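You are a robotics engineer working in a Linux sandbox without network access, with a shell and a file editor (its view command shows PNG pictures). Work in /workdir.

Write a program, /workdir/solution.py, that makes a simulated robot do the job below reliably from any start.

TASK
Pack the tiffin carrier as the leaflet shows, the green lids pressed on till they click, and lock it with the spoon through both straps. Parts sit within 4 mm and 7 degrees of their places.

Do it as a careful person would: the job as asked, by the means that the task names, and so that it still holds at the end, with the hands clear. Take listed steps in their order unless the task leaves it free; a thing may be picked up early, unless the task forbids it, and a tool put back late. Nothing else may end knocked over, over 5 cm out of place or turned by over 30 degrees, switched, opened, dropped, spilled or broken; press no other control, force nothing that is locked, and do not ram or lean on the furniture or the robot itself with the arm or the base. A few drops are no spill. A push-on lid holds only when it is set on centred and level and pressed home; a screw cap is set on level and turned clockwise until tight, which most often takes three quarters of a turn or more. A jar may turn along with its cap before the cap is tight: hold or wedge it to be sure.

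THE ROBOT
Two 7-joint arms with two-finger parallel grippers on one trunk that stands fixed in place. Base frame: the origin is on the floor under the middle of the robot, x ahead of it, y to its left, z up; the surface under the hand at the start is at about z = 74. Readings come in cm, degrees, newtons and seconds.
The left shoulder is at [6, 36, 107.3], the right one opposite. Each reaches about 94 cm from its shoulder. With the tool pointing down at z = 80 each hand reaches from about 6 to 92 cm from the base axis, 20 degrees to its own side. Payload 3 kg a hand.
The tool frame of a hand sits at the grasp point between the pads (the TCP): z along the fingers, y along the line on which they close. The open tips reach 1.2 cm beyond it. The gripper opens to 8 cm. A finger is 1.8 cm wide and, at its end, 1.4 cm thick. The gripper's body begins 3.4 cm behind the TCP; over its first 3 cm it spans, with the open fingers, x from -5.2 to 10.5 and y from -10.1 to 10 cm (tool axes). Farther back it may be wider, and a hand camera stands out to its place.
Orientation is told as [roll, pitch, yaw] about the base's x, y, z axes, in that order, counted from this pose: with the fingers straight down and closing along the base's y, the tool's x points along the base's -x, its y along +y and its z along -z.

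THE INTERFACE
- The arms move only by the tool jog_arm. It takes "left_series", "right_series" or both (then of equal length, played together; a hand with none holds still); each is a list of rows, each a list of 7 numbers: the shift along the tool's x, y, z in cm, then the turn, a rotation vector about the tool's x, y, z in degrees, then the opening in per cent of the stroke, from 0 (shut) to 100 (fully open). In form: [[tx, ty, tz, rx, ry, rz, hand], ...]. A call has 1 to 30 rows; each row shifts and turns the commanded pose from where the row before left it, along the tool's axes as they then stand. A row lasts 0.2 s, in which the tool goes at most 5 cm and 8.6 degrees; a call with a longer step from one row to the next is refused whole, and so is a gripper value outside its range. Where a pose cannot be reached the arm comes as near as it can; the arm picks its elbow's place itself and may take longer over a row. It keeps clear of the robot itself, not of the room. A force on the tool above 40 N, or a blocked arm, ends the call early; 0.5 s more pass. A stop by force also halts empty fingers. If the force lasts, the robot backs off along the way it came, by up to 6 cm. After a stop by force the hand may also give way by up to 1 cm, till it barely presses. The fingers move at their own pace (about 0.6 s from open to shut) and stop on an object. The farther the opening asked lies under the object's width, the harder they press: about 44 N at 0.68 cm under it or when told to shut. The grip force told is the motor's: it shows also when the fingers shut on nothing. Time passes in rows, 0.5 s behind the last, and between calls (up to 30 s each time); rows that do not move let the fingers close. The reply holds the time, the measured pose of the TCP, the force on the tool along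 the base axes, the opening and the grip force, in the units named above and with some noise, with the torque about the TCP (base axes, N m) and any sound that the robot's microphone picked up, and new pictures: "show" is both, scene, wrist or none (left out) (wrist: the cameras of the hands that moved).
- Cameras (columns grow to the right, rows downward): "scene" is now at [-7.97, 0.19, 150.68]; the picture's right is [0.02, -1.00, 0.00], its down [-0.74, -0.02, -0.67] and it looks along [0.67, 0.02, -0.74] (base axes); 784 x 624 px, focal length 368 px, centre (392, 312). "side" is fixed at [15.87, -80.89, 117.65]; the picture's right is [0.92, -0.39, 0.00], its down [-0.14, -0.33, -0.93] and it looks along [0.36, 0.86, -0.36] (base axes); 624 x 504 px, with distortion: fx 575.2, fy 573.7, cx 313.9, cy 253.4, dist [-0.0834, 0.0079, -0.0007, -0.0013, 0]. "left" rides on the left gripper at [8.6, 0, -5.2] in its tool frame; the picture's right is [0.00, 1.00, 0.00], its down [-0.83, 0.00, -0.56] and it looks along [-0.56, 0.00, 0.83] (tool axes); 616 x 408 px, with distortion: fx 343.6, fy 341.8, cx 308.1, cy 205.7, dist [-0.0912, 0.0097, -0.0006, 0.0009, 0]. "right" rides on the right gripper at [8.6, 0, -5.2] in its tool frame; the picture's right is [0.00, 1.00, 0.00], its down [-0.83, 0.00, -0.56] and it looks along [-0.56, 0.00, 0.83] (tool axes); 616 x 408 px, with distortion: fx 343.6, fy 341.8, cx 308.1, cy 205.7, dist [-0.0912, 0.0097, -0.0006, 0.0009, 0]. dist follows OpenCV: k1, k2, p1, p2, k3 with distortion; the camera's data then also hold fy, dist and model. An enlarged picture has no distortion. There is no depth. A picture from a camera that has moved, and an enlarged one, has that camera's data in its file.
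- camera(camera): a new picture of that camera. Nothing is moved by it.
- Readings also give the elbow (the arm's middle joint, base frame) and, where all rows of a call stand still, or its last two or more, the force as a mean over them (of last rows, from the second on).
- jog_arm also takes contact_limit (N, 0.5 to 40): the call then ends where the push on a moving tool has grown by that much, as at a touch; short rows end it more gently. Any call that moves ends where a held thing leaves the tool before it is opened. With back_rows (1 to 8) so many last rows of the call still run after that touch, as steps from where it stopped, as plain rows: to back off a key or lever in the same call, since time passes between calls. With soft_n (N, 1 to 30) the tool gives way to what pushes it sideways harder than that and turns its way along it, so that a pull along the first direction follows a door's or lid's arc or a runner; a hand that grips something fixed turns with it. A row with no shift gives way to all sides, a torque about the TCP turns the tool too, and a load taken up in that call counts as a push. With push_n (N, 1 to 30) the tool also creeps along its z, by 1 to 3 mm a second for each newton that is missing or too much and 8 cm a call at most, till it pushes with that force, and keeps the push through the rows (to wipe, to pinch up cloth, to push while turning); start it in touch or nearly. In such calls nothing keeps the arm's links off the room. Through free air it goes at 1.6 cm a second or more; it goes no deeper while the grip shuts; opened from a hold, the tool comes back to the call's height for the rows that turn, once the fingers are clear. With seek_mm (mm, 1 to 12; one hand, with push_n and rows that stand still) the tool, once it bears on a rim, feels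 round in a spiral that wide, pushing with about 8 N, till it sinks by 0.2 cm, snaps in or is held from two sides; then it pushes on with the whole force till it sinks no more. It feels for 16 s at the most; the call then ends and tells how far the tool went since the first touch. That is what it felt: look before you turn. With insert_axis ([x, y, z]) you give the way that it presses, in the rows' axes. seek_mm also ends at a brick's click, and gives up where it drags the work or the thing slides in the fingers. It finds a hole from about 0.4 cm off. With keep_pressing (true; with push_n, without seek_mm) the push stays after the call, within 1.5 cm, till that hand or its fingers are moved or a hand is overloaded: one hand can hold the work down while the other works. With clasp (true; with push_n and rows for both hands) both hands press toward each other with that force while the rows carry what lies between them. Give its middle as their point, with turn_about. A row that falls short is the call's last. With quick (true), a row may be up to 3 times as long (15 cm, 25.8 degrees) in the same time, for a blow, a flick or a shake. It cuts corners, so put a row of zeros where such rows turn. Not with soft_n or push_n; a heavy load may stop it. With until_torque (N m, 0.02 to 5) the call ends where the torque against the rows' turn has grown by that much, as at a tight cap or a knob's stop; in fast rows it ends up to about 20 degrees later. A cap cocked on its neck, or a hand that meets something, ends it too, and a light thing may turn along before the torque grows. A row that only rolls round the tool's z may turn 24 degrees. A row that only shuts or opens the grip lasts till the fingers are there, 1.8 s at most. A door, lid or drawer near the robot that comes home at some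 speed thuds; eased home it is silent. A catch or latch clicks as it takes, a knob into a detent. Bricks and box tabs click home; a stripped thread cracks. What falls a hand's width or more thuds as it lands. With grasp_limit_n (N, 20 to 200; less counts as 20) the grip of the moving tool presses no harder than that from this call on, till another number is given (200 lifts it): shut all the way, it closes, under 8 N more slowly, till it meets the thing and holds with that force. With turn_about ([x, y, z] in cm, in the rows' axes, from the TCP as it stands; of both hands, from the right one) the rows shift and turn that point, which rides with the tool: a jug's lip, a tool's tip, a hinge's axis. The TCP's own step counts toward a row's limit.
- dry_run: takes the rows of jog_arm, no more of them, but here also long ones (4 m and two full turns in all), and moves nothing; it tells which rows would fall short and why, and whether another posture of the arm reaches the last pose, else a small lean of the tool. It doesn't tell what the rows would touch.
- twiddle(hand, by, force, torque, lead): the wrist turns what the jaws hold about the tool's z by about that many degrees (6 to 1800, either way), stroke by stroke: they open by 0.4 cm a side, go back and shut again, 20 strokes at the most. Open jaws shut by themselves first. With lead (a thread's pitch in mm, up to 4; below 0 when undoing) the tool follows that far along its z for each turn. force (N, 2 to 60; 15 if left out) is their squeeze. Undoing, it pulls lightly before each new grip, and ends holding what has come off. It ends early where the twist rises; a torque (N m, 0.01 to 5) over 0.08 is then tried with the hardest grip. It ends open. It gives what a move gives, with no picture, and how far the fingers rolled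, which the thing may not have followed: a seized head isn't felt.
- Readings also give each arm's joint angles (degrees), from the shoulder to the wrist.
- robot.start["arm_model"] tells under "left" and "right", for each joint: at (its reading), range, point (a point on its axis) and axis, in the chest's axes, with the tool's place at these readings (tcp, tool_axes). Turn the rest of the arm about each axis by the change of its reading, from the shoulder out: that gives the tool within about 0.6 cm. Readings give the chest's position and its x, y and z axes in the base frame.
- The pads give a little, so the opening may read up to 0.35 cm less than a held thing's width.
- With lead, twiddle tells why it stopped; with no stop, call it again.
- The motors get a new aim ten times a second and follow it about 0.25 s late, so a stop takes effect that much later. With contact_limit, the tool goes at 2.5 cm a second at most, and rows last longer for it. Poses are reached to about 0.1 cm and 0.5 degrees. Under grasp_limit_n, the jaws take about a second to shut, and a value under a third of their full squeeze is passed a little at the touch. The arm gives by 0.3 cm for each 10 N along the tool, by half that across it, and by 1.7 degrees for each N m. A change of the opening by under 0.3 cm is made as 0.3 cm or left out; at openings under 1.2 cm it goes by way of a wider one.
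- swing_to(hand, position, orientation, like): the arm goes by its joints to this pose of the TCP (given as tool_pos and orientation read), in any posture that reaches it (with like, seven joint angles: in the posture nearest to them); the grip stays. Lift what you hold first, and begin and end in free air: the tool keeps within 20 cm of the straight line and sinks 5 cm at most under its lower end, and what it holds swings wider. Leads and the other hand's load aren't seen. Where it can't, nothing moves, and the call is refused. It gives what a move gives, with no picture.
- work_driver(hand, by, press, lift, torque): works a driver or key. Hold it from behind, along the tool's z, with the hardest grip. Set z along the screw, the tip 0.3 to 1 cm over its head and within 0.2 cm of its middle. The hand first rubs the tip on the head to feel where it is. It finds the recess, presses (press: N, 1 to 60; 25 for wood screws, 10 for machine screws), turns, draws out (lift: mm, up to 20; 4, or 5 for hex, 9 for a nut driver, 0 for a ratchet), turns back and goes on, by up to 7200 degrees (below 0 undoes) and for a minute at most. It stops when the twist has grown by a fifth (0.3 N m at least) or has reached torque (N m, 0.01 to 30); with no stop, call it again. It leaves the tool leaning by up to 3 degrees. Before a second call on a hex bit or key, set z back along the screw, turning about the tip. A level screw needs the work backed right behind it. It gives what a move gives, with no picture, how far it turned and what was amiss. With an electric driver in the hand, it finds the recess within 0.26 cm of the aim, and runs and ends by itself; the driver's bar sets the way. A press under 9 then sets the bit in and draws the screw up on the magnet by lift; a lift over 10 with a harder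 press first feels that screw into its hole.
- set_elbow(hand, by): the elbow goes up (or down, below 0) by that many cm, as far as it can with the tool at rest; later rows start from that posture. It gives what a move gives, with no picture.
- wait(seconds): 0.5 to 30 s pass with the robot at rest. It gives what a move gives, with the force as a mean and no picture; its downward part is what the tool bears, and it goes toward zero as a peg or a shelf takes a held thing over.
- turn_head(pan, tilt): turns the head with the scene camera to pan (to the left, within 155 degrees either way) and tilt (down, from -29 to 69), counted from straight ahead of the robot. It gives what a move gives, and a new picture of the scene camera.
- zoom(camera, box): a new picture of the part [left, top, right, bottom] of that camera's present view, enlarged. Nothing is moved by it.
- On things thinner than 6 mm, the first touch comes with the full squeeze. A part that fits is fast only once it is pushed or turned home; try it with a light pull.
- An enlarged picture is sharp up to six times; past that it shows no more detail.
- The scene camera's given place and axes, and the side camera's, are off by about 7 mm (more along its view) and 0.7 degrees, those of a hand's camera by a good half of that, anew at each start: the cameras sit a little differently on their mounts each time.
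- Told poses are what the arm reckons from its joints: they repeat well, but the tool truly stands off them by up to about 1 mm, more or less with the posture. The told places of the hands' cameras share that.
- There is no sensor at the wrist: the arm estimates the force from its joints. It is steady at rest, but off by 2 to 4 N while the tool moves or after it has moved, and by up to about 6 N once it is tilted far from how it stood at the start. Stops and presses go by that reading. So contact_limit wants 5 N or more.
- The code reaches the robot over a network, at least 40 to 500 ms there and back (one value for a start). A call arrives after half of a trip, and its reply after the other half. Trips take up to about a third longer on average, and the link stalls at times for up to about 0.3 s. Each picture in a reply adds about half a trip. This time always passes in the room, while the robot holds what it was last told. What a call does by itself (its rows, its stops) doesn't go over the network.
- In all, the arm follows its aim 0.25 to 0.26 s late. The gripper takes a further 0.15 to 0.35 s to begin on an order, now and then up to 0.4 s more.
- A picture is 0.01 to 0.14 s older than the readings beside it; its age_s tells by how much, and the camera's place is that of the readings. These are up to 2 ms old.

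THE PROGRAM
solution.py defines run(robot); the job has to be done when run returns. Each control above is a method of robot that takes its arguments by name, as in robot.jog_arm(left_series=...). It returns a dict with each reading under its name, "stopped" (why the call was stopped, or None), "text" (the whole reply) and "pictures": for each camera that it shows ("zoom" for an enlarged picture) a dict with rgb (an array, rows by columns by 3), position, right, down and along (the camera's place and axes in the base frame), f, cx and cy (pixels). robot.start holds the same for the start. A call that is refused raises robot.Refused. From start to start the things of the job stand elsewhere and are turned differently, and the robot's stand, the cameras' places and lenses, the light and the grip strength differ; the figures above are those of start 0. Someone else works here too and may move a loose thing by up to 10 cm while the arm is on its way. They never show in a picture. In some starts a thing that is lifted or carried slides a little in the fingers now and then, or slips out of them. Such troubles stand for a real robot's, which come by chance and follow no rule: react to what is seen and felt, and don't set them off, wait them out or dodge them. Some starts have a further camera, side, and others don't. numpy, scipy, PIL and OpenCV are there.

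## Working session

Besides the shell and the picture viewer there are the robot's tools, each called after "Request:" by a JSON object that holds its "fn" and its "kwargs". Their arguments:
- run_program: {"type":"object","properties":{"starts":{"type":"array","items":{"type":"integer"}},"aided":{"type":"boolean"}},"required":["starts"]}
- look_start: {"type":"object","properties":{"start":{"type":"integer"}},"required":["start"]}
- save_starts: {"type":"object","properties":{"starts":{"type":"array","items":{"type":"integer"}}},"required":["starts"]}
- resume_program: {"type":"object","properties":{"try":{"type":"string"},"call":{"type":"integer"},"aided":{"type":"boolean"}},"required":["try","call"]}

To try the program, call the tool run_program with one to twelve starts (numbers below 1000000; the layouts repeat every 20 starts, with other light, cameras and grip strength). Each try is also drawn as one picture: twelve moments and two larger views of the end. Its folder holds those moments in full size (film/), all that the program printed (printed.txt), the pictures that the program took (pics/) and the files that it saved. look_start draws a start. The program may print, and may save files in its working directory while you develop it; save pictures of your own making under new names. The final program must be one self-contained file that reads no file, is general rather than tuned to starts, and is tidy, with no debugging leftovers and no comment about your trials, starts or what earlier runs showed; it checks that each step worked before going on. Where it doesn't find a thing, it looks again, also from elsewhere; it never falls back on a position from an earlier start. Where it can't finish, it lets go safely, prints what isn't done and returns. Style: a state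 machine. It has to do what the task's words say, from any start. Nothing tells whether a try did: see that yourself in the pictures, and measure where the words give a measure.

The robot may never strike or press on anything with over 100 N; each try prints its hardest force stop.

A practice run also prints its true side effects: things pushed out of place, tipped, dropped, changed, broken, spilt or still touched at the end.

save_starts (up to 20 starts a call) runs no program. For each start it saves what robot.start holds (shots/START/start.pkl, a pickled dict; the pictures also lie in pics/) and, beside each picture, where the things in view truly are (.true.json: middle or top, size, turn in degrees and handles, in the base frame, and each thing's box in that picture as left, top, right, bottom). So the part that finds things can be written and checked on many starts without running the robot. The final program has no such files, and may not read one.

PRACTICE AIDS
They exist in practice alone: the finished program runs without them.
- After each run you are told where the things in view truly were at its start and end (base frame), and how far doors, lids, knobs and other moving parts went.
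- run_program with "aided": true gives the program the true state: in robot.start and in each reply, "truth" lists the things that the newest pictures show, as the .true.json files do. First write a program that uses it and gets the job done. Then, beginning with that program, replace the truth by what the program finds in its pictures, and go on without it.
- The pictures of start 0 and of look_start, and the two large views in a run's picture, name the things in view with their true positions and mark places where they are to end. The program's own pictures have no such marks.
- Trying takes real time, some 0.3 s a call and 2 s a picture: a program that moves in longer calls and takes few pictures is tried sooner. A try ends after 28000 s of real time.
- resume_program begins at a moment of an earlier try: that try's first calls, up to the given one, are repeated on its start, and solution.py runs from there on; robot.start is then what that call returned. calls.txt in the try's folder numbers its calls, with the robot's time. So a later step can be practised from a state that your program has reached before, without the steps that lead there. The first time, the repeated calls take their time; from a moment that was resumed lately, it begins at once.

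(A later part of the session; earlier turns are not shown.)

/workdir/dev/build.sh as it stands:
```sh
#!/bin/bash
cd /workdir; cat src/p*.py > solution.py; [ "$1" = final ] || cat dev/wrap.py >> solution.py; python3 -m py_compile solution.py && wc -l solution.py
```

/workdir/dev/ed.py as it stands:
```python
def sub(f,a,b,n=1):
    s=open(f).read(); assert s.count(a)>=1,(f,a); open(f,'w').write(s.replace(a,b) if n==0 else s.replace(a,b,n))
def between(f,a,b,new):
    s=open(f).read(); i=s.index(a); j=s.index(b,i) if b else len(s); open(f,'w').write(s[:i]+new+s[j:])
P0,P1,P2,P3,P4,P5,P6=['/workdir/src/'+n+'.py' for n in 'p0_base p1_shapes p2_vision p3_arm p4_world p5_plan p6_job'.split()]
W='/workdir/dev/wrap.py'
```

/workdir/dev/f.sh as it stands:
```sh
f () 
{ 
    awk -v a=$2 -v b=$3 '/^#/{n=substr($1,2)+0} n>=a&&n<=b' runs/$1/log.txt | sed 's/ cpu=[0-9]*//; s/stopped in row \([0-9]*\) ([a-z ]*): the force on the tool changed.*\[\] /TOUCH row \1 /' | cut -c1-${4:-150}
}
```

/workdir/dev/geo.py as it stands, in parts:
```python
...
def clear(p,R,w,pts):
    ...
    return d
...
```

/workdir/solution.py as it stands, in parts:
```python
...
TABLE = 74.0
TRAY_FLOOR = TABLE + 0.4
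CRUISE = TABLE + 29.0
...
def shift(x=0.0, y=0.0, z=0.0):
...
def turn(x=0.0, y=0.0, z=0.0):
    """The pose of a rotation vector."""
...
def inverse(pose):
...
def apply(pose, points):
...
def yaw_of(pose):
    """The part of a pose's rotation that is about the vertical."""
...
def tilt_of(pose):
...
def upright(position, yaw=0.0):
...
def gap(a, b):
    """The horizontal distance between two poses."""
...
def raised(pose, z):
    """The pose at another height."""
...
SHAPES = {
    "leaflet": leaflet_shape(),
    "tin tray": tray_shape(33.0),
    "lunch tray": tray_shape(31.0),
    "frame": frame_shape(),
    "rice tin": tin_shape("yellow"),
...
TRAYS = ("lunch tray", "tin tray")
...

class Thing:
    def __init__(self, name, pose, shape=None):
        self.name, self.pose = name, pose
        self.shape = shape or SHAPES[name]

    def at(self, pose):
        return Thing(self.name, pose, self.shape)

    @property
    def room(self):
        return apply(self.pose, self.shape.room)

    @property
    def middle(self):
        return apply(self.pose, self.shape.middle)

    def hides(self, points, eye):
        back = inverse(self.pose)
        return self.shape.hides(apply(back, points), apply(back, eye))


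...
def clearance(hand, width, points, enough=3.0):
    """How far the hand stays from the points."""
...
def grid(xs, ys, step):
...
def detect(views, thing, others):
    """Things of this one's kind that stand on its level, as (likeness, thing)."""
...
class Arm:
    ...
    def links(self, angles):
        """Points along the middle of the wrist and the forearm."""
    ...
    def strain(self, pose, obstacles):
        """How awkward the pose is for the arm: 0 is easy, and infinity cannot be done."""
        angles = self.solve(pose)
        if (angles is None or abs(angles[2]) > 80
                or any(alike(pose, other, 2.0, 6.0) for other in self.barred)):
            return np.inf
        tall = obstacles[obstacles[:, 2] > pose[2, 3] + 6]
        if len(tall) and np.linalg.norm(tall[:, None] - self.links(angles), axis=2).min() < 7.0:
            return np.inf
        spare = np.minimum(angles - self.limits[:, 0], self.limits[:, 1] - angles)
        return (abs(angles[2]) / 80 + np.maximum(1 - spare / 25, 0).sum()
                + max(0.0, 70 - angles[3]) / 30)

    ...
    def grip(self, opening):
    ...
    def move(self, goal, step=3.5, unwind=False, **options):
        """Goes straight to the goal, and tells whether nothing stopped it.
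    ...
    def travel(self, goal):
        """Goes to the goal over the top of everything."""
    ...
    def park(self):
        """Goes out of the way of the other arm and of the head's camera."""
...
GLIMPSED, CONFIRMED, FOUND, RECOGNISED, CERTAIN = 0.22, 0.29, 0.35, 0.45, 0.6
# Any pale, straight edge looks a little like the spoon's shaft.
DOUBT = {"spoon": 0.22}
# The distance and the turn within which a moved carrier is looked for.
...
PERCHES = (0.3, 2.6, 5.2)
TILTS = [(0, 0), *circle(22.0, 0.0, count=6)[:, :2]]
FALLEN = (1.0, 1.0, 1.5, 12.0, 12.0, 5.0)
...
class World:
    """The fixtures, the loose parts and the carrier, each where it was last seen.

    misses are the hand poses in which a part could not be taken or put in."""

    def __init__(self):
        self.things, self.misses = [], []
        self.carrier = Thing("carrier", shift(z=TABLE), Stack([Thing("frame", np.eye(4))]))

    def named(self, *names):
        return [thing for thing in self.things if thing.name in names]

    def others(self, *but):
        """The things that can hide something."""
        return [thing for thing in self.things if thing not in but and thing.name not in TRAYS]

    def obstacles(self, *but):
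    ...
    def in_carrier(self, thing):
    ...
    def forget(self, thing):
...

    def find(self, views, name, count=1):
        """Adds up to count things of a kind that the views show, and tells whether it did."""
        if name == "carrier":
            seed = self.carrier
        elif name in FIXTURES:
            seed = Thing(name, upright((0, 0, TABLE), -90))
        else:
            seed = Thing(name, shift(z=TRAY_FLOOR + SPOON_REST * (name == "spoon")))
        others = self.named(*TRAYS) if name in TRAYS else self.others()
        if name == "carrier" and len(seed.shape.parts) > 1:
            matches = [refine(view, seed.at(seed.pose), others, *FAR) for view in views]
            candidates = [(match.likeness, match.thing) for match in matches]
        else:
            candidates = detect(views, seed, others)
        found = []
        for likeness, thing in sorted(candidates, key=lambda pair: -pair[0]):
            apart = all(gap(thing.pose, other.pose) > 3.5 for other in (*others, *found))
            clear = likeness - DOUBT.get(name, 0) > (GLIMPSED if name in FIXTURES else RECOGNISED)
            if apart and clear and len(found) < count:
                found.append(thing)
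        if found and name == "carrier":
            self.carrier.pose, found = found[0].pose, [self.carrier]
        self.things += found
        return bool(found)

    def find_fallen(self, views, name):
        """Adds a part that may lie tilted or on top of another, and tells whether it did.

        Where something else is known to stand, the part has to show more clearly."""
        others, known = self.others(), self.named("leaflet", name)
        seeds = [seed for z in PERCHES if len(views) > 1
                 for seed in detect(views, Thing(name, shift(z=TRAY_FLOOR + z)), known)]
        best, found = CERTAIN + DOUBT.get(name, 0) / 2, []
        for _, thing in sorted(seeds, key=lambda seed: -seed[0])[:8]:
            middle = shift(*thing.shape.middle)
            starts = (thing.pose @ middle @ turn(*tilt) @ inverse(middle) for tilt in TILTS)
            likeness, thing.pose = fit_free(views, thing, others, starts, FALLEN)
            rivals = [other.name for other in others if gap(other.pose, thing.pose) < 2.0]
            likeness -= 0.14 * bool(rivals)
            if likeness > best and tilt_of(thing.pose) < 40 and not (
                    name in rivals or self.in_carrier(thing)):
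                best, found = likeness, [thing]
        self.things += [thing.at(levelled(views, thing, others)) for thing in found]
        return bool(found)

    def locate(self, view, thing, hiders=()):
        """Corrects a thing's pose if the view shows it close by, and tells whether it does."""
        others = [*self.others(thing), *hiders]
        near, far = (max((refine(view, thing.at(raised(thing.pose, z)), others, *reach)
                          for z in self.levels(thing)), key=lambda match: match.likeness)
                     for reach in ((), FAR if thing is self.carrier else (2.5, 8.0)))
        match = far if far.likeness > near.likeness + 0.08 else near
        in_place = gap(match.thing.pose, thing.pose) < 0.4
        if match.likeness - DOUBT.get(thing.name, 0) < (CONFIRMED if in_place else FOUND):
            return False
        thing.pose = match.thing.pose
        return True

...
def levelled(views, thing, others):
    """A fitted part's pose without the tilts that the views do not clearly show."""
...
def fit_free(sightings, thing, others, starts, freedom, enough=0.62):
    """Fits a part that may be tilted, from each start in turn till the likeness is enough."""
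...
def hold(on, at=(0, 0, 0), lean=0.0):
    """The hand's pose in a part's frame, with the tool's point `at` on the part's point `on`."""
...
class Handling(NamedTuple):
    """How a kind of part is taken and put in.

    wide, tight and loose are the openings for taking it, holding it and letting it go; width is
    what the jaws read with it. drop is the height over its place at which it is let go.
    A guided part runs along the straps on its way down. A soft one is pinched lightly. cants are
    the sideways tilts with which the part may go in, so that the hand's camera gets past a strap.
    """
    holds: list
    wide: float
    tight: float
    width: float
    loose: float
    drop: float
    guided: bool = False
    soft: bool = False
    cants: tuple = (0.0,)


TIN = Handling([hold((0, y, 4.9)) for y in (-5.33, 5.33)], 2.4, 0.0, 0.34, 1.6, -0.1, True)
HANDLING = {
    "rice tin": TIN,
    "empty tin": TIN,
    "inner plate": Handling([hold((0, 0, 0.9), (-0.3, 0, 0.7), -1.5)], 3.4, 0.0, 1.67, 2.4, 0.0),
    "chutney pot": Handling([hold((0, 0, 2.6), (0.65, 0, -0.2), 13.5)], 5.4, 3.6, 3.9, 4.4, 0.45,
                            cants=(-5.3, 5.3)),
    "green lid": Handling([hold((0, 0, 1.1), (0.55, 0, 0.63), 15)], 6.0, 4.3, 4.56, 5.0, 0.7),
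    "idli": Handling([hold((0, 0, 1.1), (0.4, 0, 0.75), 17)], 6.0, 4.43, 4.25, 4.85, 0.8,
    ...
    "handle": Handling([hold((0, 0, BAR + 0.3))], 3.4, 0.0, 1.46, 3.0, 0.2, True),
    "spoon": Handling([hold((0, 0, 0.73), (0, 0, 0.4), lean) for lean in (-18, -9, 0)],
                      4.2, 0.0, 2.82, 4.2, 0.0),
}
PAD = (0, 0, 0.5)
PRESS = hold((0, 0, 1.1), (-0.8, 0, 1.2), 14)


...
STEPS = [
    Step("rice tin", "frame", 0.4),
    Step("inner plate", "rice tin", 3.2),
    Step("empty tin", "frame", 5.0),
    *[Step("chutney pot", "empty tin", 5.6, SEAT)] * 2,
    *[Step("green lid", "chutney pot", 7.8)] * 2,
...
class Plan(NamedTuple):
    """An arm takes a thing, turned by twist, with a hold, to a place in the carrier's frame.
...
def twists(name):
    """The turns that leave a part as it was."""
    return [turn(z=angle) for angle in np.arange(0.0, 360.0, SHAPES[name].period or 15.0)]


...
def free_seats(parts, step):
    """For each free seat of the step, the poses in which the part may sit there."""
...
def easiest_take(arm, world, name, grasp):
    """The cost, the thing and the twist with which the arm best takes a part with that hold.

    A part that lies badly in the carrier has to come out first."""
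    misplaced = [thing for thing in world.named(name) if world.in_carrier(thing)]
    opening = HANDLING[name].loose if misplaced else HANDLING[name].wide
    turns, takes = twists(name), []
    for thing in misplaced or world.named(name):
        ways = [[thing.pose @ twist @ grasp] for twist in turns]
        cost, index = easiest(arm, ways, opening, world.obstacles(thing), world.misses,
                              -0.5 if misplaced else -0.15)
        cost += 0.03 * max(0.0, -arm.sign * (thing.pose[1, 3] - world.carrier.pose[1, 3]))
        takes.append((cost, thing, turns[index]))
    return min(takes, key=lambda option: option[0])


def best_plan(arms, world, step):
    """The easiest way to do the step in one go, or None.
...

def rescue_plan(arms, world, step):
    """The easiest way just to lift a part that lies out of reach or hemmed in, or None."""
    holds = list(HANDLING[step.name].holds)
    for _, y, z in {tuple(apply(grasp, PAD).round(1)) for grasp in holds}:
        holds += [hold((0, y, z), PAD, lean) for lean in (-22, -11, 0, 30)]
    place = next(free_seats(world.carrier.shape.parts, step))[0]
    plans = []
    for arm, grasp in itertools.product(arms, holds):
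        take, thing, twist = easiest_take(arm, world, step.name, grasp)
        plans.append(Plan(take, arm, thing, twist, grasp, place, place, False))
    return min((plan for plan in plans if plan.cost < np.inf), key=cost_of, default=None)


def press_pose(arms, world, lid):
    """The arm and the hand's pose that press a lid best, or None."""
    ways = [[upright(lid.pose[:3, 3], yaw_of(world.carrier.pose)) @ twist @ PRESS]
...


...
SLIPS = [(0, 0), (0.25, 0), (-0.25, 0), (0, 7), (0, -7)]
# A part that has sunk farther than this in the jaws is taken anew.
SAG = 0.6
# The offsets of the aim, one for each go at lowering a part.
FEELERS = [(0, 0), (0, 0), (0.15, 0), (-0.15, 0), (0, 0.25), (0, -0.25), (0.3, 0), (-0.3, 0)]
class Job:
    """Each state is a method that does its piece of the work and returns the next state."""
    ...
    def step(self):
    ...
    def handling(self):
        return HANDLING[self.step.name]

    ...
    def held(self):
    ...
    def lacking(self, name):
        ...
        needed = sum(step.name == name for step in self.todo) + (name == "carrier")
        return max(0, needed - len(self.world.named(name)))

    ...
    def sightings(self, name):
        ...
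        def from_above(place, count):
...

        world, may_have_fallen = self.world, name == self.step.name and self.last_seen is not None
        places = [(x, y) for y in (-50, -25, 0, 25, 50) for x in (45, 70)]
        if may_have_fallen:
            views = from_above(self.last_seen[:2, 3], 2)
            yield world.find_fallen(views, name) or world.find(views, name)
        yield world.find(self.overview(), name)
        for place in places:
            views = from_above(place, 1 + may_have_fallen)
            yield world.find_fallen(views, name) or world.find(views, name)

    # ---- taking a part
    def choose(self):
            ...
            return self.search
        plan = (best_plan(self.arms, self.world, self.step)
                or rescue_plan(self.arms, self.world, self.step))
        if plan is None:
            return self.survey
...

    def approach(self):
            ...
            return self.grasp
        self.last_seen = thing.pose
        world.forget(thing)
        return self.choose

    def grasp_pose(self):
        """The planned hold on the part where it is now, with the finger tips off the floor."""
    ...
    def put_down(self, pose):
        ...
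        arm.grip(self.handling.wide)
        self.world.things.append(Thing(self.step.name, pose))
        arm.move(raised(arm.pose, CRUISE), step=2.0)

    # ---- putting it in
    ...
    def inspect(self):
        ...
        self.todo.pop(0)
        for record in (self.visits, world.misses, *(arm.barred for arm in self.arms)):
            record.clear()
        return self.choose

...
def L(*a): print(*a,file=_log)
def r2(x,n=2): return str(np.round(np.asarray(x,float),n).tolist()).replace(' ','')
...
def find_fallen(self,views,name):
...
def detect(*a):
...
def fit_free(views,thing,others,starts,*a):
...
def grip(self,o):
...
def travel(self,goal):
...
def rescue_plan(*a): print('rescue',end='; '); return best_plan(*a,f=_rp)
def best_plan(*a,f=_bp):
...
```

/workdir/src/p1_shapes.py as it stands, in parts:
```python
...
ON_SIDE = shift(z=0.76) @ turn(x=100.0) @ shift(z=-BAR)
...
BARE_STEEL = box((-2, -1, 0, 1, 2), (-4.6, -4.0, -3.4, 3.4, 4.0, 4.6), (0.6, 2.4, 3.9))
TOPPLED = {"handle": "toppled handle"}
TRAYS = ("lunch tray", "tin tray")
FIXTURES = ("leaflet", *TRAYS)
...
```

View /tmp/show.png

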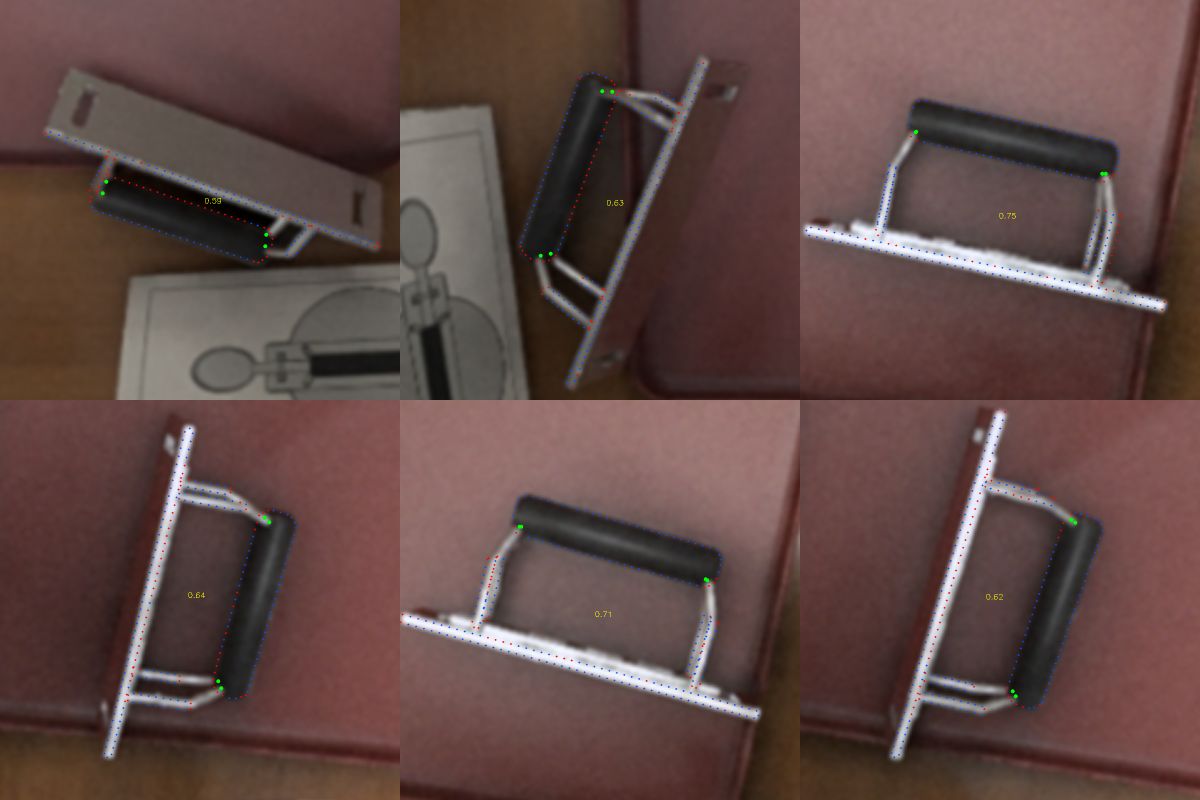

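```bash
cd /workdir; grep -n "leaflet" runs/042_start158/log.txt | cut -c1-150 | head -5; grep -h "find p[0-9]*s leaflet" runs/04[0-2]*/log.txt runs/039*/log.txt | awk '{print $4, $5, $6}' | tr '\n' '|' | cut -c1-1500; grep -n "handle \[" runs/042_start158/log.txt | cut -c1-120 | tail -12
```

```text
2:   find p1s leaflet [90.8,-1.1]  [0.57,0.56,0.3,0.28]
17:   find p13s leaflet [91.9,-1.7]  [0.6,0.6,0.3,0.28]
376:   find p110s leaflet [91.8,-1.7]  [0.58,0.58,0.58,0.28]
387:   find p116s leaflet [91.8,-1.7]  [0.58,0.58,0.58,0.28]
408:   find p134s leaflet [91.8,-1.7]  [0.59,0.59,0.58,0.28]
[76.8,-2.8] [0.62,0.62,0.3,0.29] |[77.2,-3.1] [0.66,0.37,0.35,0.34] |[92.8,-4.1] [0.6,0.6,0.6,0.4] |[90.4,-4.6] [0.67,0.67,0.67,0.38] |[87.8,-2.0] [0.57,0.57,0.33,0.31] |[86.9,-3.3] [0.58,0.58,0.57,0.29] |[87.6,-1.7] [0.55,0.54,0.34,0.33] |[86.5,0.1] [0.64,0.63,0.35,0.32] |[74.1,-3.4] [0.63,0.63,0.63,0.62] |[74.6,-3.4] [0.7,0.7,0.69,0.35] |[79.7,-13.9] [0.56,0.56,0.55,0.37] |[80.2,-12.2] [0.63,0.63,0.63,0.37] |[90.8,-1.1] [0.57,0.56,0.3,0.28] |[91.9,-1.7] [0.6,0.6,0.3,0.28] |[91.8,-1.7] [0.58,0.58,0.58,0.28] |[91.8,-1.7] [0.58,0.58,0.58,0.28] |[91.8,-1.7] [0.59,0.59,0.58,0.28] |[91.8,-1.7] [0.59,0.58,0.3,0.28] |[91.8,-1.7] [0.58,0.58,0.58,0.28] |[91.8,-1.7] [0.58,0.58,0.3,0.28] |[91.8,-1.7] [0.59,0.59,0.58,0.28] |[91.8,-1.7] [0.58,0.58,0.58,0.28] |[91.8,-1.7] [0.58,0.58,0.58,0.28] |[90.4,-5.5] [0.64,0.36,0.35,0.33] |[91.2,-4.5] [0.66,0.65,0.35,0.35] |[86.6,6.4] [0.65,0.65,0.34,0.32] |[87.0,6.7] [0.65,0.64,0.36,0.34] |[79.9,-8.2] [0.46,0.45,0.45,0.45] |[81.7,-6.5] [0.63,0.63,0.35,0.34] |[86.4,1.7] [0.64,0.64,0.37,0.36] |[87.1,0.3] [0.67,0.67,0.39,0.37] |[75.9,-21.3] [0.61,0.61,0.38,0.35] |[74.8,-21.2] [0.66,0.58,0.39,0.34] |[91.5,2.5] [0.63,0.63,0.38,0.38] |[92.2,2.5] [0.62,0.62,0.37,0.34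] |[77.7,-25.4] [0.57,0.57,0.57,0.57] |[77.6,-24.5] [0.66,0.66,0.66,0.36] |[75.2,-4.8] [0.46,0.46,0.28,0.25] |[77.1,-3.0] [0.65,0.37,0.34,0.31] |[88.9,-3.6] [0.56,0.55,0.55,0.37] |[86.8,-4.7] [0.64,0.63,0.63,0.37] |[87.6,-6.2] [0.65,0.65,0.65,0.32] |[86.2,-5.4] [0.66,0.65,0.37,0.33] |[80.0,-6.
522:   find p228r handle [0.34,0.28,0.21,0.14]
523:   find p231S handle [0.19,0.17,0.13,0.09]
524:   fallen ['p234r', 'p235r'] handle [0.21,0.18,0.17] False
525:   find p234r handle [0.15,0.15,0.13,0.13]
526:   fallen ['p236r', 'p237r'] handle [0.28,0.22,0.16] False
527:   find p236r handle [0.09,0.08,0.08,0.07]
528:   fallen ['p238r', 'p239r'] handle [0.18,0.16,0.13] False
529:   find p238r handle [0.12,0.1,0.08,0.06]
530:   fallen ['p240r', 'p241r'] handle [0.32,0.27,0.21] False
531:   find p240r handle [80.8,-14.0]  [0.6,0.29,0.27,0.1]
538:   find p243S handle [0.31,0.18,0.13,0.11]
542:   fallen ['p246r', 'p247r'] handle [0.68,0.64,0.34] [85.1,-20.2,74.1] tilt 0 
```

```bash
cd /workdir; cat > /tmp/e.py <<'E'
from ed import *
# world
sub(P4,'''# Any pale, straight edge looks a little like the spoon's shaft.
DOUBT = {"spoon": 0.22}''','''# Any pale, straight edge looks a little like the spoon's shaft; thin wires never show clearly.
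DOUBT = {"spoon": 0.22, "toppled handle": -0.16}''')
sub(P4,'''    misses are the hand poses in which a part could not be taken or put in."""

    def __init__(self):
        self.things, self.misses = [], []
''','''    misses are the hand poses in which a part could not be taken or put in; phantoms are the
    sightings that a closer look did not bear out."""

    def __init__(self):
        self.things, self.misses, self.phantoms = [], [], []
''')
sub(P4,'''    def find(self, views''','''    def refuted(self, thing):
        return sum(other.name == thing.name and gap(other.pose, thing.pose) < 3.0
                   for other in self.phantoms) > 1

    def find(self, views''')
sub(P4,'''            if apart and clear and len(found) < count:''','''            if apart and clear and len(found) < count and not self.refuted(thing):''')
sub(P4,'''                    name in rivals or self.in_carrier(thing)):''','''                    name in rivals or self.in_carrier(thing) or self.refuted(thing)):''')
# plan
sub(P5,'''    the sideways tilts with which the part may go in, so that the hand's camera gets past a strap.
    """''','''    the sideways tilts with which the part may go in, so that the hand's camera gets past a strap.
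    A part that has sunk farther than sag in the jaws is taken anew.
    """''')
sub(P5,'''    cants: tuple = (0.0,)

''','''    cants: tuple = (0.0,)
    sag: float = 0.6


PAD = (0, 0, 0.5)
# The hand cannot lean far enough to set a toppled handle quite upright. It lets go with the
# handle tipped like this, from where it rocks onto its foot.
TIPPED = shift(y=-1.6) @ turn(x=16.0) @ shift(y=1.6)
WIRE_HOLDS = [upright(apply(TIPPED, (x, 1.2, 2.2)), yaw) @ hold((0, 0, 0), PAD, lean)
              for x in (-4.3, 4.3) for yaw, lean in ((90, 56), (-90, -30))]''')
sub(P5,'''6.0, 4.3, 4.56, 5.0, 0.7),''','''6.0, 4.3, 4.56, 5.0, 0.7,
                          sag=0.35),''')
sub(P5,'''    "spoon": Handling(''','''    "toppled handle": Handling(WIRE_HOLDS, 3.0, 0.0, 0.27, 3.0, 0.0),
    "spoon": Handling(''')
sub(P5,'''}
PAD = (0, 0, 0.5)
''','''}
''')
sub(P5,'''    """The turns that leave a part as it was."""
''','''    """The turns that leave a part as it was, or the one that stands a toppled part up."""
    if name == "toppled handle":
        return [ON_SIDE @ inverse(TIPPED)]
''')
between(P5,'def rescue_plan','def press_pose','''def rescue_plan(arms, world, step, name):
    """The easiest way just to lift a part that lies toppled, out of reach or hemmed in, or None."""
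    holds = list(HANDLING[name].holds)
    for _, y, z in {tuple(apply(grasp, PAD).round(1)) for grasp in holds if name == step.name}:
        holds += [hold((0, y, z), PAD, lean) for lean in (-22, -11, 0, 30)]
    place = next(free_seats(world.carrier.shape.parts, step))[0]
    plans = []
    for arm, grasp in itertools.product(arms, holds):
        take, thing, twist = easiest_take(arm, world, name, grasp)
        plans.append(Plan(take, arm, thing, twist, grasp, place, place, False))
    return min((plan for plan in plans if plan.cost < np.inf), key=cost_of, default=None)


''')
# job
sub(P6,'''# A part that has sunk farther than this in the jaws is taken anew.
SAG = 0.6
''','')
sub(P6,'> -SAG','> -handling.sag')
sub(P6,'return HANDLING[self.step.name]','return HANDLING[self.plan.thing.name]')
sub(P6,'needed - len(self.world.named(name)))','needed - len(self.world.named(name, TOPPLED.get(name))))')
sub(P6,'''        world, may_have_fallen = self.world''','''        def shown(views):
            return (world.find_fallen(views, name) or world.find(views, name)
                    or name in TOPPLED and world.find_fallen(views, TOPPLED[name]))

        world, may_have_fallen = self.world''')
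sub(P6,'''            views = from_above(self.last_seen[:2, 3], 2)
            yield world.find_fallen(views, name) or world.find(views, name)
''','''            yield shown(from_above(self.last_seen[:2, 3], 2))
''')
sub(P6,'''            views = from_above(place, 1 + may_have_fallen)
            yield world.find_fallen(views, name) or world.find(views, name)
''','''            yield shown(from_above(place, 1 + may_have_fallen))
''')
sub(P6,'''        plan = (best_plan(self.arms, self.world, self.step)
                or rescue_plan(self.arms, self.world, self.step))
''','''        name = self.step.name if self.world.named(self.step.name) else TOPPLED[self.step.name]
        plan = (best_plan(self.arms, self.world, self.step) if name == self.step.name else None)
        plan = plan or rescue_plan(self.arms, self.world, self.step, name)
''')
sub(P6,'''        self.last_seen = thing.pose
        world.forget(thing)
        return self.choose
''','''        self.last_seen = thing.pose
        world.phantoms.append(thing)
        world.forget(thing)
        return self.choose
''')
sub(P6,'''        self.world.things.append(Thing(self.step.name, pose))
''','''        self.world.things.append(Thing(self.step.name, pose))
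        arm.move(arm.pose @ shift(z=-3.0), step=1.0)
''')
sub(P6,'''        for record in (self.visits, world.misses, *(arm.barred for arm in self.arms)):
''','''        for record in (self.visits, world.misses, world.phantoms, *(a.barred for a in self.arms)):
''')
sub(P3,'''        tall = obstacles[obstacles[:, 2] > pose[2, 3] + 6]
        if len(tall) and np.linalg.norm(tall[:, None] - self.links(angles), axis=2).min() < 7.0:
''','''        tall, links = obstacles[obstacles[:, 2] > pose[2, 3] + 6], self.links(angles)
        if (links[:, 2].min() < TABLE + 9.0
                or np.linalg.norm(tall[:, None] - links, axis=2).min(initial=np.inf) < 7.0):
''')
E
PYTHONPATH=dev python3 /tmp/e.py; dev/build.sh
cat > dev/topple.py <<'E'

# ======== topple experiment ========
_seed=lambda self:int(abs(self.link.robot.start['left_tool_pos'][0])*100+abs(self.link.robot.start['right_tool_pos'][1])*10000)
_init=Job.__init__
def _in(self,robot):
    _init(self,robot); self.todo=[s for s in STEPS if s.name=='handle']; self.n=0
    self.all=list(STEPS)
Job.__init__=_in
_lack=Job.lacking
def _la(self,name):
    if _J.get('state')=='survey':
        return max(0,sum(s.name==name for s in STEPS)+(name=='carrier')-len(self.world.named(name,TOPPLED.get(name))))
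    return _lack(self,name)
Job.lacking=_la
def _tr(self,tag):
    for t in self.link.state.get('truth') or []:
        if t['name']=='tiffin handle': L('   TRUE',tag,t['centre'],'tilt',t['tilt'],'yaw',t['yaw'])
def _ca(self):
    self.n+=1; arm=self.arm; self.visits.clear(); self.world.phantoms.clear(); self.world.misses.clear()
    if self.n>3: self.put_down(self.origin); return None
    rng=np.random.default_rng(_seed(self)+self.n); roll=rng.choice([-1,1])*42
    for _ in range(400):
        pose=upright((rng.uniform(38,72),rng.uniform(-48,-8),TRAY_FLOOR+0.6),rng.uniform(0,360))
        hand=pose@shift(y=-1.6*np.sign(roll))@turn(x=roll)@shift(y=1.6*np.sign(roll))@inverse(self.in_hand); obs=self.world.obstacles(*self.world.named(*TRAYS))
        room=apply(pose,grid((-7,7),(-5,5),1.0)-(0,3*np.sign(roll),0))
        if cKDTree(obs[:,:2]).query(room[:,:2])[0].min()>1.0 and clearance(hand,3,self.world.obstacles())>0.4 and arm.strain(hand,obs)<1.5: break
    arm.travel(shift(z=1.5)@hand); arm.move(hand,step=0.5); self.last_seen=self.held.pose; arm.grip(8.0); arm.move(arm.pose@shift(z=-4)); arm.move(raised(arm.pose,CRUISE))
    print('topple',r2(pose[:2,3],0),end='; '); L('   INJECT topple'); _tr(self,'toppled'); return self.choose
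Job.carry=_ca
_pd=Job.put_down
def _p(self,pose):
    _tr(self,'lifted'); _pd(self,pose); L('   put at',r2(pose[:3,3],1),round(yaw_of(pose))); _tr(self,'put')
Job.put_down=_p
E
cat dev/topple.py >> solution.py; python3 -m py_compile solution.py
```

```text
2233 solution.py
```

Request:
{"fn": "run_program", "kwargs": {"starts": [3,158], "aided": true}}

```text
start 3: the program ran to its end; ended at 411 s after 193 calls; force stops 0; side effects: none; picture: runs/043_start3/film.png
truly, at the start (base frame, cm): tiffin carrier frame middle [50.1, -17.9, 83.3], turned 94.0 degrees; rice tin middle [36.5, 2.4, 77.0], turned -93.0 degrees; small inner plate middle [54.0, -54.5, 75.2], turned -90.0 degrees; empty tiffin tin middle [37.3, 18.8, 77.0], turned -93.0 degrees; empty tiffin tin middle [52.1, 1.6, 77.0], turned -93.0 degrees; tiffin lid middle [52.8, 18.0, 75.6], turned -93.0 degrees; tiffin handle middle [57.3, -39.7, 77.3], turned -103.0 degrees; long locking spoon middle [33.3, -45.8, 75.7], turned -90.0 degrees; chutney pot middle [40.3, -34.7, 75.7], turned -90.0 degrees; small white idli middle [44.0, -50.6, 75.5], turned -179.0 degrees; chutney pot middle [40.3, -42.2, 75.7], turned -90.0 degrees; small white idli middle [41.8, -57.2, 75.5], turned -90.0 degrees; green pot lid middle [48.1, -34.7, 74.9], turned -90.0 degrees; green pot lid middle [48.7, -43.2, 74.9], turned -70.0 degrees; lunch tray middle [44.8, -45.7, 74.9], turned -90.0 degrees; tiffin leaflet middle [74.4, -21.1, 87.3], turned -86.0 degrees
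truly, at the end (base frame, cm): tiffin carrier frame middle [50.1, -17.9, 83.3], turned 94.0 degrees; rice tin middle [36.5, 2.4, 77.0], turned -93.0 degrees; small inner plate middle [54.0, -54.5, 75.2], turned -90.0 degrees; empty tiffin tin middle [37.3, 18.8, 77.0], turned -93.0 degrees; empty tiffin tin middle [52.1, 1.6, 77.0], turned -93.0 degrees; tiffin lid middle [52.8, 18.0, 75.6], turned -93.0 degrees; tiffin handle middle [34.8, -11.8, 76.9], turned -179.0 degrees; long locking spoon middle [33.3, -45.8, 75.7], turned -90.0 degrees; chutney pot middle [40.3, -34.7, 75.7], turned -90.0 degrees; small white idli middle [44.0, -50.6, 75.5], turned -179.0 degrees; chutney pot middle [40.3, -42.2, 75.7], turned -90.0 degrees; small white idli middle [41.8, -57.2, 75.5], turned -90.0 degrees; green pot lid middle [48.1, -34.7, 74.9], turned -90.0 degrees; green pot lid middle [48.7, -43.2, 74.9], turned -70.0 degrees; tin tray middle [44.7, 10.2, 74.7], turned -93.0 degrees; lunch tray middle [44.8, -45.7, 74.9], turned -90.0 degrees
topple [39.0,-29.0]; search handle #62; rescue; set_aside handle #83; topple [40.0,-15.0]; search handle #111; topple [39.0,-13.0]; search handle #142; rescue; set_aside handle #165; t=411 cpu=49 calls=193

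start 158: the program ran to its end; ended at 1926 s after 733 calls; force stops 0; side effects: tf handle on the floor; picture: runs/043_start158/film.png
truly, at the start (base frame, cm): tiffin carrier frame middle [67.6, -8.5, 83.3], turned 8.0 degrees; rice tin middle [51.8, 8.9, 77.0], turned -90.0 degrees; small inner plate middle [69.0, -44.5, 75.2], turned -90.0 degrees; empty tiffin tin middle [51.9, 25.3, 77.0], turned -90.0 degrees; empty tiffin tin middle [67.4, 8.7, 77.0], turned -90.0 degrees; tiffin lid middle [65.2, 25.3, 75.6], turned 94.0 degrees; tiffin handle middle [70.8, -28.9, 77.3], turned -90.0 degrees; long locking spoon middle [48.3, -35.8, 75.7], turned -90.0 degrees; chutney pot middle [55.3, -24.7, 75.7], turned -90.0 degrees; small white idli middle [56.8, -39.7, 75.5], turned -90.0 degrees; chutney pot middle [55.3, -32.2, 75.7], turned -90.0 degrees; small white idli middle [56.8, -47.2, 75.5], turned -90.0 degrees; green pot lid middle [63.1, -24.7, 74.9], turned -90.0 degrees; green pot lid middle [63.1, -32.2, 74.9], turned -90.0 degrees; lunch tray middle [59.8, -35.7, 74.9], turned -90.0 degrees; tin tray middle [59.6, 17.0, 74.7], turned -90.0 degrees
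truly, at the end (base frame, cm): tiffin carrier frame middle [67.6, -8.5, 83.3], turned 8.0 degrees; rice tin middle [51.8, 8.9, 77.0], turned -90.0 degrees; small inner plate middle [69.0, -44.5, 75.2], turned -90.0 degrees; empty tiffin tin middle [51.9, 25.3, 77.0], turned -90.0 degrees; empty tiffin tin middle [67.4, 8.7, 77.0], turned -90.0 degrees; tiffin lid middle [65.2, 25.3, 75.6], turned 94.0 degrees; tiffin handle middle [21.6, -18.5, 2.8], turned -38.0 degrees; long locking spoon middle [48.3, -35.8, 75.7], turned -90.0 degrees; chutney pot middle [55.3, -24.7, 75.7], turned -90.0 degrees; small white idli middle [56.8, -39.7, 75.5], turned -90.0 degrees; chutney pot middle [55.3, -32.2, 75.7], turned -90.0 degrees; small white idli middle [56.8, -47.2, 75.5], turned -90.0 degrees; green pot lid middle [63.1, -24.7, 74.9], turned -90.0 degrees; green pot lid middle [63.1, -32.2, 74.9], turned -90.0 degrees
topple [42.0,-8.0]; search handle #62; topple [38.0,-17.0]; search handle #89; search handle #174; rescue; rescue; rescue; rescue; rescue; rescue; give_up handle #733; Not done: handle
t=1924 cpu=1020 calls=733
```

```bash
cd /workdir; source dev/f.sh; f 043_start3 55 200 140 | grep -v "loc p.* \(green\|chutney\|idli\|inner\|spoon\|carrier\|rice\|empty\|tiffin\)"; echo; f 043_start158 58 200 140 | grep -v "loc p.* \(green\|chutney\|idli\|inner\|spoon\|carrier\|rice\|empty\|tiffin\)" | head -50
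```

```text
#62 t=126 CHOOSE handle
#62 t=126 SEARCH handle
   fallen ['p19r', 'p20r'] handle [0.52,0.51,0.24] False
   find p19r handle [0.37,0.37,0.36,0.17]
   fallen ['p19r', 'p20r'] toppled handle [0.61,0.6,0.55] [37.3,-21.1,73.9] tilt 1 
#69 t=137 CHOOSE handle
   plan left cost 0.2 RESCUE lean 44 [37.3,-21.1,73.9] yaw -170 place [0.0,0.0,16.8] 0
#71 t=156 APPROACH handle
   loc p21l toppled handle L0.73 q0.73 n202 d [-0.16,0.31,0.07] 1.0  
   loc p22l toppled handle L0.49 q0.49 n576 d [-0.03,0.11,-0.02] 0.4  
#77 t=167 GRASP handle
   feel -0.02 miss 0.05 F [0.6, 1.3, -0.2]
   grip 0.0 0.31 37.3 F [0.6, 0.9, -0.1]
#82 t=176 LIFT handle
#83 t=179 SET_ASIDE handle
   TRUE lifted [37.8, -23.1, 79.4] tilt 95 yaw 12.0
     #84 SLIDE handle set_aside [0.1,-0.0,0.1,1.0,-179.3] w 0.31 z 103
     #85 SLIDE handle set_aside [-0.0,0.0,-0.0,-85.0,1.0] w 0.31 z 103
   feel 0.01 miss 0.04 F [1.6, 2.3, -1.6]
   grip 3.0 3.02 0.0 F [1.6, 2.4, -0.9]
   put at [34.8,-11.8,74.0] 180
   TRUE put [34.9, -11.4, 76.9] tilt 0 yaw 0.0
#91 t=202 CHOOSE handle
   plan left cost 0.0  lean 0 [34.8,-11.8,74.0] yaw 0 place [0.0,0.0,16.8] 0
#91 t=202 APPROACH handle
   swing False [35.0,-12.0,103.0] [59.0,4.0,-0.0,120.0,-0.0,56.0,59.0] [41.0,61.0,63.0,56.0,-52.0,142.0,-2.0] dt 0
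   travel miss 0.11 [35.0,-12.0,103.0] [-8.0,11.0,69.0,119.0,-12.0,57.0,68.0]
   loc p23l handle L0.62 q0.84 n215 d [-0.17,-0.49,0.0] -0.4 err[0.12,0.1,0.0] yaw-0.4 
   loc p24l handle L0.57 q0.81 n376 d [-0.0,0.04,0.01] 0.0 err[0.12,0.06,0.01] yaw-0.4 
#97 t=214 GRASP handle
   feel -0.05 miss 0.07 F [2.0, 0.7, -0.3]
   grip 0.0 1.48 37.3 F [1.4, 0.6, 0.4]
#103 t=226 LIFT handle
     #106 SLIDE handle lift [0.0,-0.0,0.0,42.0,-0.6] w 1.48 z 103
     #107 jog_arm  [' arm can: row 5 (row 5: the arm would meet the other arm; short by 2.3 cm and 0.0 degrees)'] F [-0.4, 2.7, -0.6] [36.02
   travel miss 11.90 [36.0,-17.0,81.0] [67.0,24.0,4.0,110.0,-51.0,62.0,37.0]
     #108 jog_arm  [' arm can: row 1 (row 1: the arm would meet the other arm; short by 0.4 cm and 0.0 degrees)'] F [-0.5, 2.7, -0.6] [36.03
     #109 jog_arm  ['heard: thud'] F [-0.5, 2.7, 0.1] [36.02, -17.05, 93.28]
   grip 8.0 8.01 0.1 F [-0.5, 2.7, 0.1]
     #110 jog_arm  [' arm can: row 1 (row 1: the arm would meet the other arm; short by 2.0 cm and 0.0 degrees)'] F [-0.4, 2.7, 0.2] [36.02,
   INJECT topple
   TRUE toppled [37.9, -17.2, 76.9] tilt 0 yaw -67.0
#111 t=241 CHOOSE handle
#111 t=241 SEARCH handle
   fallen ['p25r', 'p26r'] handle [0.63,0.63,0.63] [37.7,-17.1,74.0] tilt 0 err[-0.18,0.06,-0.01] yaw-0.4
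#119 t=255 CHOOSE handle
   plan left cost 0.1  lean 0 [37.7,-17.1,74.0] yaw -67 place [0.0,0.0,16.8] 0
#121 t=263 APPROACH handle
   loc p27l handle L0.49 q0.80 n193 d [0.21,0.18,0.01] -0.2 err[0.07,-0.07,-0.0] yaw-0.6 
   loc p28l handle L0.82 q0.85 n375 d [-0.02,-0.01,0.01] -0.0 err[0.06,-0.05,0.01] yaw-0.6 
#127 t=273 GRASP handle
   feel 0.05 miss 0.07 F [1.2, 1.6, -0.1]
   grip 0.0 1.48 36.6 F [1.3, 1.7, -0.1]
#133 t=284 LIFT handle
     #136 SLIDE handle lift [-0.0,-0.0,0.0,39.0,-0.9] w 1.48 z 103
     #137 SLIDE handle lift [-0.0,0.0,-0.1,3.0,0.6] w 1.48 z 103
   grip 8.0 7.95 0.1 F [0.4, 0.7, 0.2]
   INJECT topple
   TRUE toppled [38.6, -13.5, 76.9] tilt 0 yaw 87.0
#142 t=307 CHOOSE handle
#142 t=307 SEARCH handle
   fallen ['p29r', 'p30r'] handle [0.67,0.67,0.67] [38.5,-13.4,74.1] tilt 0 err[-0.12,0.07,0.06] yaw0.2
#150 t=321 CHOOSE handle
   plan left cost 0.4 RESCUE lean 30 [38.5,-13.4,74.1] yaw -93 place [0.0,0.0,16.8] 0
#152 t=329 APPROACH handle
   loc p31l handle L0.86 q0.86 n208 d [0.02,-0.18,-0.06] -0.1 err[0.06,0.09,-0.0] yaw0.1 
   loc p32l handle L0.88 q0.88 n347 d [-0.04,0.0,0.01] 0.1 err[0.06,0.05,0.01] yaw0.1 
#158 t=340 GRASP handle
   feel 0.04 miss 0.07 F [0.7, 1.7, 1.5]
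   grip 0.0 1.51 37.3 F [0.6, 1.7, 1.5]
#164 t=350 LIFT handle
#165 t=353 SET_ASIDE handle
   TRUE lifted [38.7, -13.5, 80.9] tilt 0 yaw 88.0
   feel 0.03 miss 0.09 F [1.0, 0.5, 0.1]
   grip 3.4 3.39 0.1 F [1.7, 0.0, 0.5]
   put at [34.8,-11.8,74.0] 0
   TRUE put [34.8, -11.8, 76.9] tilt 0 yaw -180.0
#173 t=374 CHOOSE handle
   plan left cost 0.0  lean 0 [34.8,-11.8,74.0] yaw 0 place [0.0,0.0,16.8] 0
#173 t=374 APPROACH handle
   loc p33l handle L0.47 q0.79 n171 d [0.03,0.1,-0.0] 0.4 err[0.08,0.1,-0.0] yaw0.4 
   loc p34l handle L0.62 q0.79 n378 d [0.05,-0.04,0.01] -0.1 err[0.12,0.07,0.0] yaw0.3 
#178 t=380 GRASP handle
   feel 0.01 miss 0.04 F [0.7, 0.9, 0.7]
   grip 0.0 1.48 36.9 F [0.9, 0.5, 0.4]
#184 t=391 LIFT handle
   TRUE lifted [34.8, -11.7, 80.9] tilt 0 yaw -179.0
   feel -0.05 miss 0.07 F [0.1, 0.8, 0.3]
   grip 3.4 3.39 0.1 F [0.1, 0.8, 1.1]
   put at [34.9,-11.7,74.0] 0
   TRUE put [34.8, -11.8, 76.9] tilt 0 yaw -179.0

#62 t=120 CHOOSE handle
#62 t=120 SEARCH handle
   fallen ['p19r', 'p20r'] handle [0.63,0.6,0.6] [41.9,-7.9,74.0] tilt 0 err[0.01,0.03,0.02] yaw0.4
#69 t=130 CHOOSE handle
   plan right cost 0.0  lean 0 [41.9,-7.9,74.0] yaw 83 place [0.0,0.0,16.8] 0
#69 t=130 APPROACH handle
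   loc p21r handle L0.84 q0.84 n198 d [-0.03,-0.0,-0.02] -0.1 err[0.01,0.01,-0.0] yaw0.3 
   loc p22r handle L0.67 q0.78 n365 d [0.03,0.04,-0.01] 0.0 err[-0.02,0.04,-0.01] yaw0.3 
#75 t=143 GRASP handle
   feel -0.04 miss 0.05 F [-0.6, -1.5, 0.6]
   grip 0.0 1.5 33.9 F [-0.3, -1.4, 0.4]
#81 t=152 LIFT handle
     #84 SLIDE handle lift [0.1,0.0,-0.1,42.0,0.1] w 1.5 z 103
     #87 jog_arm  ['heard: thud, thud'] F [-0.1, -0.9, 0.6] [40.66, -13.62, 79.93]
   grip 8.0 8.01 0.1 F [-0.1, -0.9, 0.6]
   INJECT topple
   TRUE toppled [21.9, -18.2, 2.8] tilt 157 yaw -38.0
#89 t=170 CHOOSE handle
#89 t=170 SEARCH handle
   fallen ['p23r', 'p24r'] handle [0.32,0.29,0.27] False
   find p23r handle [0.24,0.22,0.21,0.2]
   fallen ['p23r', 'p24r'] toppled handle [0.22,0.2,0.2] False
   find p26S handle [0.18,0.17,0.16,0.14]
   fallen ['p29r', 'p30r'] handle [0.22,0.19,0.17] False
   find p29r handle [0.25,0.13,0.1,0.1]
   fallen ['p29r', 'p30r'] toppled handle [0.24,0.24,0.23] False
   fallen ['p31r', 'p32r'] handle [0.17,0.14,0.14] False
   find p31r handle [0.31,0.24,0.14,0.11]
   fallen ['p31r', 'p32r'] toppled handle [0.35,0.24,0.23] False
   fallen ['p33r', 'p34r'] handle [0.34,0.24,0.22] False
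   find p33r handle [0.28,0.22,0.13,0.07]
   fallen ['p33r', 'p34r'] toppled handle [0.24,0.2,0.17] False
   fallen ['p35r', 'p36r'] handle [0.38,0.27,0.2] False
   find p35r handle [0.22,0.21,0.08,0.05]
   fallen ['p35r', 'p36r'] toppled handle [0.23,0.19,0.16] False
   fallen ['p37l', 'p38l'] handle [0.34,0.33,0.21] False
   find p37l handle [0.34,0.25,0.22,0.22]
   fallen ['p37l', 'p38l'] toppled handle [0.19,0.19,0.19] False
   fallen ['p39l', 'p40l'] handle [0.41,0.37,0.37] False
   find p39l handle [0.36,0.23,0.23,0.18]
   fallen ['p39l', 'p40l'] toppled handle [0.33,0.25,0.23] False
   fallen ['p41l', 'p42l'] handle [0.23,0.18,0.17] False
   find p41l handle [0.25,0.22,0.17,0.1]
   fallen ['p41l', 'p42l'] toppled handle [0.23,0.23,0.18] False
   fallen ['p43l', 'p44l'] handle [0.47,0.37,0.37] False
   find p43l handle [34.5,9.2] err[12.64,27.35,74.9] yaw68.2 TILT161 [0.66,0.23,0.12,0.09]
#166 t=378 CHOOSE handle
   plan right cost 0.5  lean 0 [34.5,9.2,74.4] yaw 31 place [0.0,0.0,16.8] 0
#168 t=389 APPROACH handle
   loc p45r handle L0.02 q0.08 n170 d [3.27,0.18,-0.4] -12.5 err[15.34,29.21,74.5] yaw54.7 TILT162 NOT FOUND
```

```bash
cd /workdir; cat > /tmp/e.py <<'E'
from ed import *
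sub(P5,'turn(x=16.0)','turn(x=24.0)')
sub(P5,'((90, 56), (-90, -30))','((90, 52), (-90, -27))')
between(P4,'    def find_fallen','    def locate','''    def find_fallen(self, views, name):
        """Adds a part that may lie tilted, toppled or on another, and tells whether it did.

        Where something else is known to stand, the part has to show more clearly."""
        others, known = self.others(), self.named("leaflet", name)
        seeds = [seed for kind in forms(name) for z in PERCHES if len(views) > 1
                 for seed in detect(views, Thing(kind, shift(z=TRAY_FLOOR + z)), known)]
        best, found = CERTAIN, []
        for _, thing in sorted(seeds, key=lambda seed: -seed[0])[:8]:
            middle = shift(*thing.shape.middle)
            starts = (thing.pose @ middle @ turn(*tilt) @ inverse(middle) for tilt in TILTS)
            likeness, thing.pose = fit_free(views, thing, others, starts, FALLEN)
            rivals = [other.name for other in others if gap(other.pose, thing.pose) < 2.0]
            likeness -= 0.14 * bool(rivals) + DOUBT.get(thing.name, 0) / 2
            if likeness > best and tilt_of(thing.pose) < 40 and not (
                    name in rivals or self.in_carrier(thing) or self.refuted(thing)):
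                best, found = likeness, [thing]
        self.things += [thing.at(levelled(views, thing, others)) for thing in found]
        return bool(found)

''')
sub(P1,'''TOPPLED = {"handle": "toppled handle"}
''','')
sub(P1,'''class Thing:''','''def forms(name):
    """The names that a part goes by, upright and toppled."""
    return [form for form in (name, f"toppled {name}") if form in SHAPES] or [name]


class Thing:''')
sub(P6,'self.world.named(name, TOPPLED.get(name))','self.world.named(*forms(name))')
sub(P6,'''        def shown(views):
            return (world.find_fallen(views, name) or world.find(views, name)
                    or name in TOPPLED and world.find_fallen(views, TOPPLED[name]))

''','')
sub(P6,'''            yield shown(from_above(self.last_seen[:2, 3], 2))
''','''            views = from_above(self.last_seen[:2, 3], 2)
            yield world.find_fallen(views, name) or world.find(views, name)
''')
sub(P6,'''            yield shown(from_above(place, 1 + may_have_fallen))
''','''            views = from_above(place, 1 + may_have_fallen)
            yield world.find_fallen(views, name) or world.find(views, name)
''')
sub(P6,'''        name = self.step.name if self.world.named(self.step.name) else TOPPLED[self.step.name]
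        plan = (best_plan(self.arms, self.world, self.step) if name == self.step.name else None)
        plan = plan or rescue_plan(self.arms, self.world, self.step, name)
''','''        plan = (best_plan(self.arms, self.world, self.step)
                or rescue_plan(self.arms, self.world, self.step))
''')
sub(P5,'''    turns, takes = twists(name), []
''','''    turns, takes = twists(name), [(np.inf, None, None)]
''')
sub(P5,'''def rescue_plan(arms, world, step, name):''','def rescue_plan(arms, world, step):')
sub(P5,'''    holds = list(HANDLING[name].holds)
''','''    name = next(filter(world.named, forms(step.name)))
    holds = list(HANDLING[name].holds)
''')
T='/workdir/dev/topple.py'
sub(T,'name,TOPPLED.get(name)','*forms(name)')
sub(T,'*42','*64')
sub(T,'(rng.uniform(38,72),rng.uniform(-48,-8),TRAY_FLOOR+0.6)','self.world.named("lunch tray")[0].pose[:3,3]+(rng.uniform(-6,15),rng.uniform(-14,16),4.6)')
sub(T,'    arm.travel(shift(z=1.5)@hand);','    self.other(arm).park(); arm.travel(shift(z=1.5)@hand);')
sub(T,'arm.grip(8.0); arm.move(arm.pose@shift(z=-4));','arm.grip(8.0); arm.move(arm.pose@shift(z=-5),step=1.0);')
sub(T,"    self.n+=1;","    if self.world.named('toppled handle'): print('BUG')\n    self.n+=1;")
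sub(T,"if _J.get('state')=='survey':","if _J.get('state')=='survey' and self.plan is None:")
sub(T,"self.n>3","self.n>4")
E
PYTHONPATH=dev python3 /tmp/e.py; dev/build.sh; cat dev/topple.py >> solution.py; python3 -m py_compile solution.py
```

```text
2235 solution.py
```

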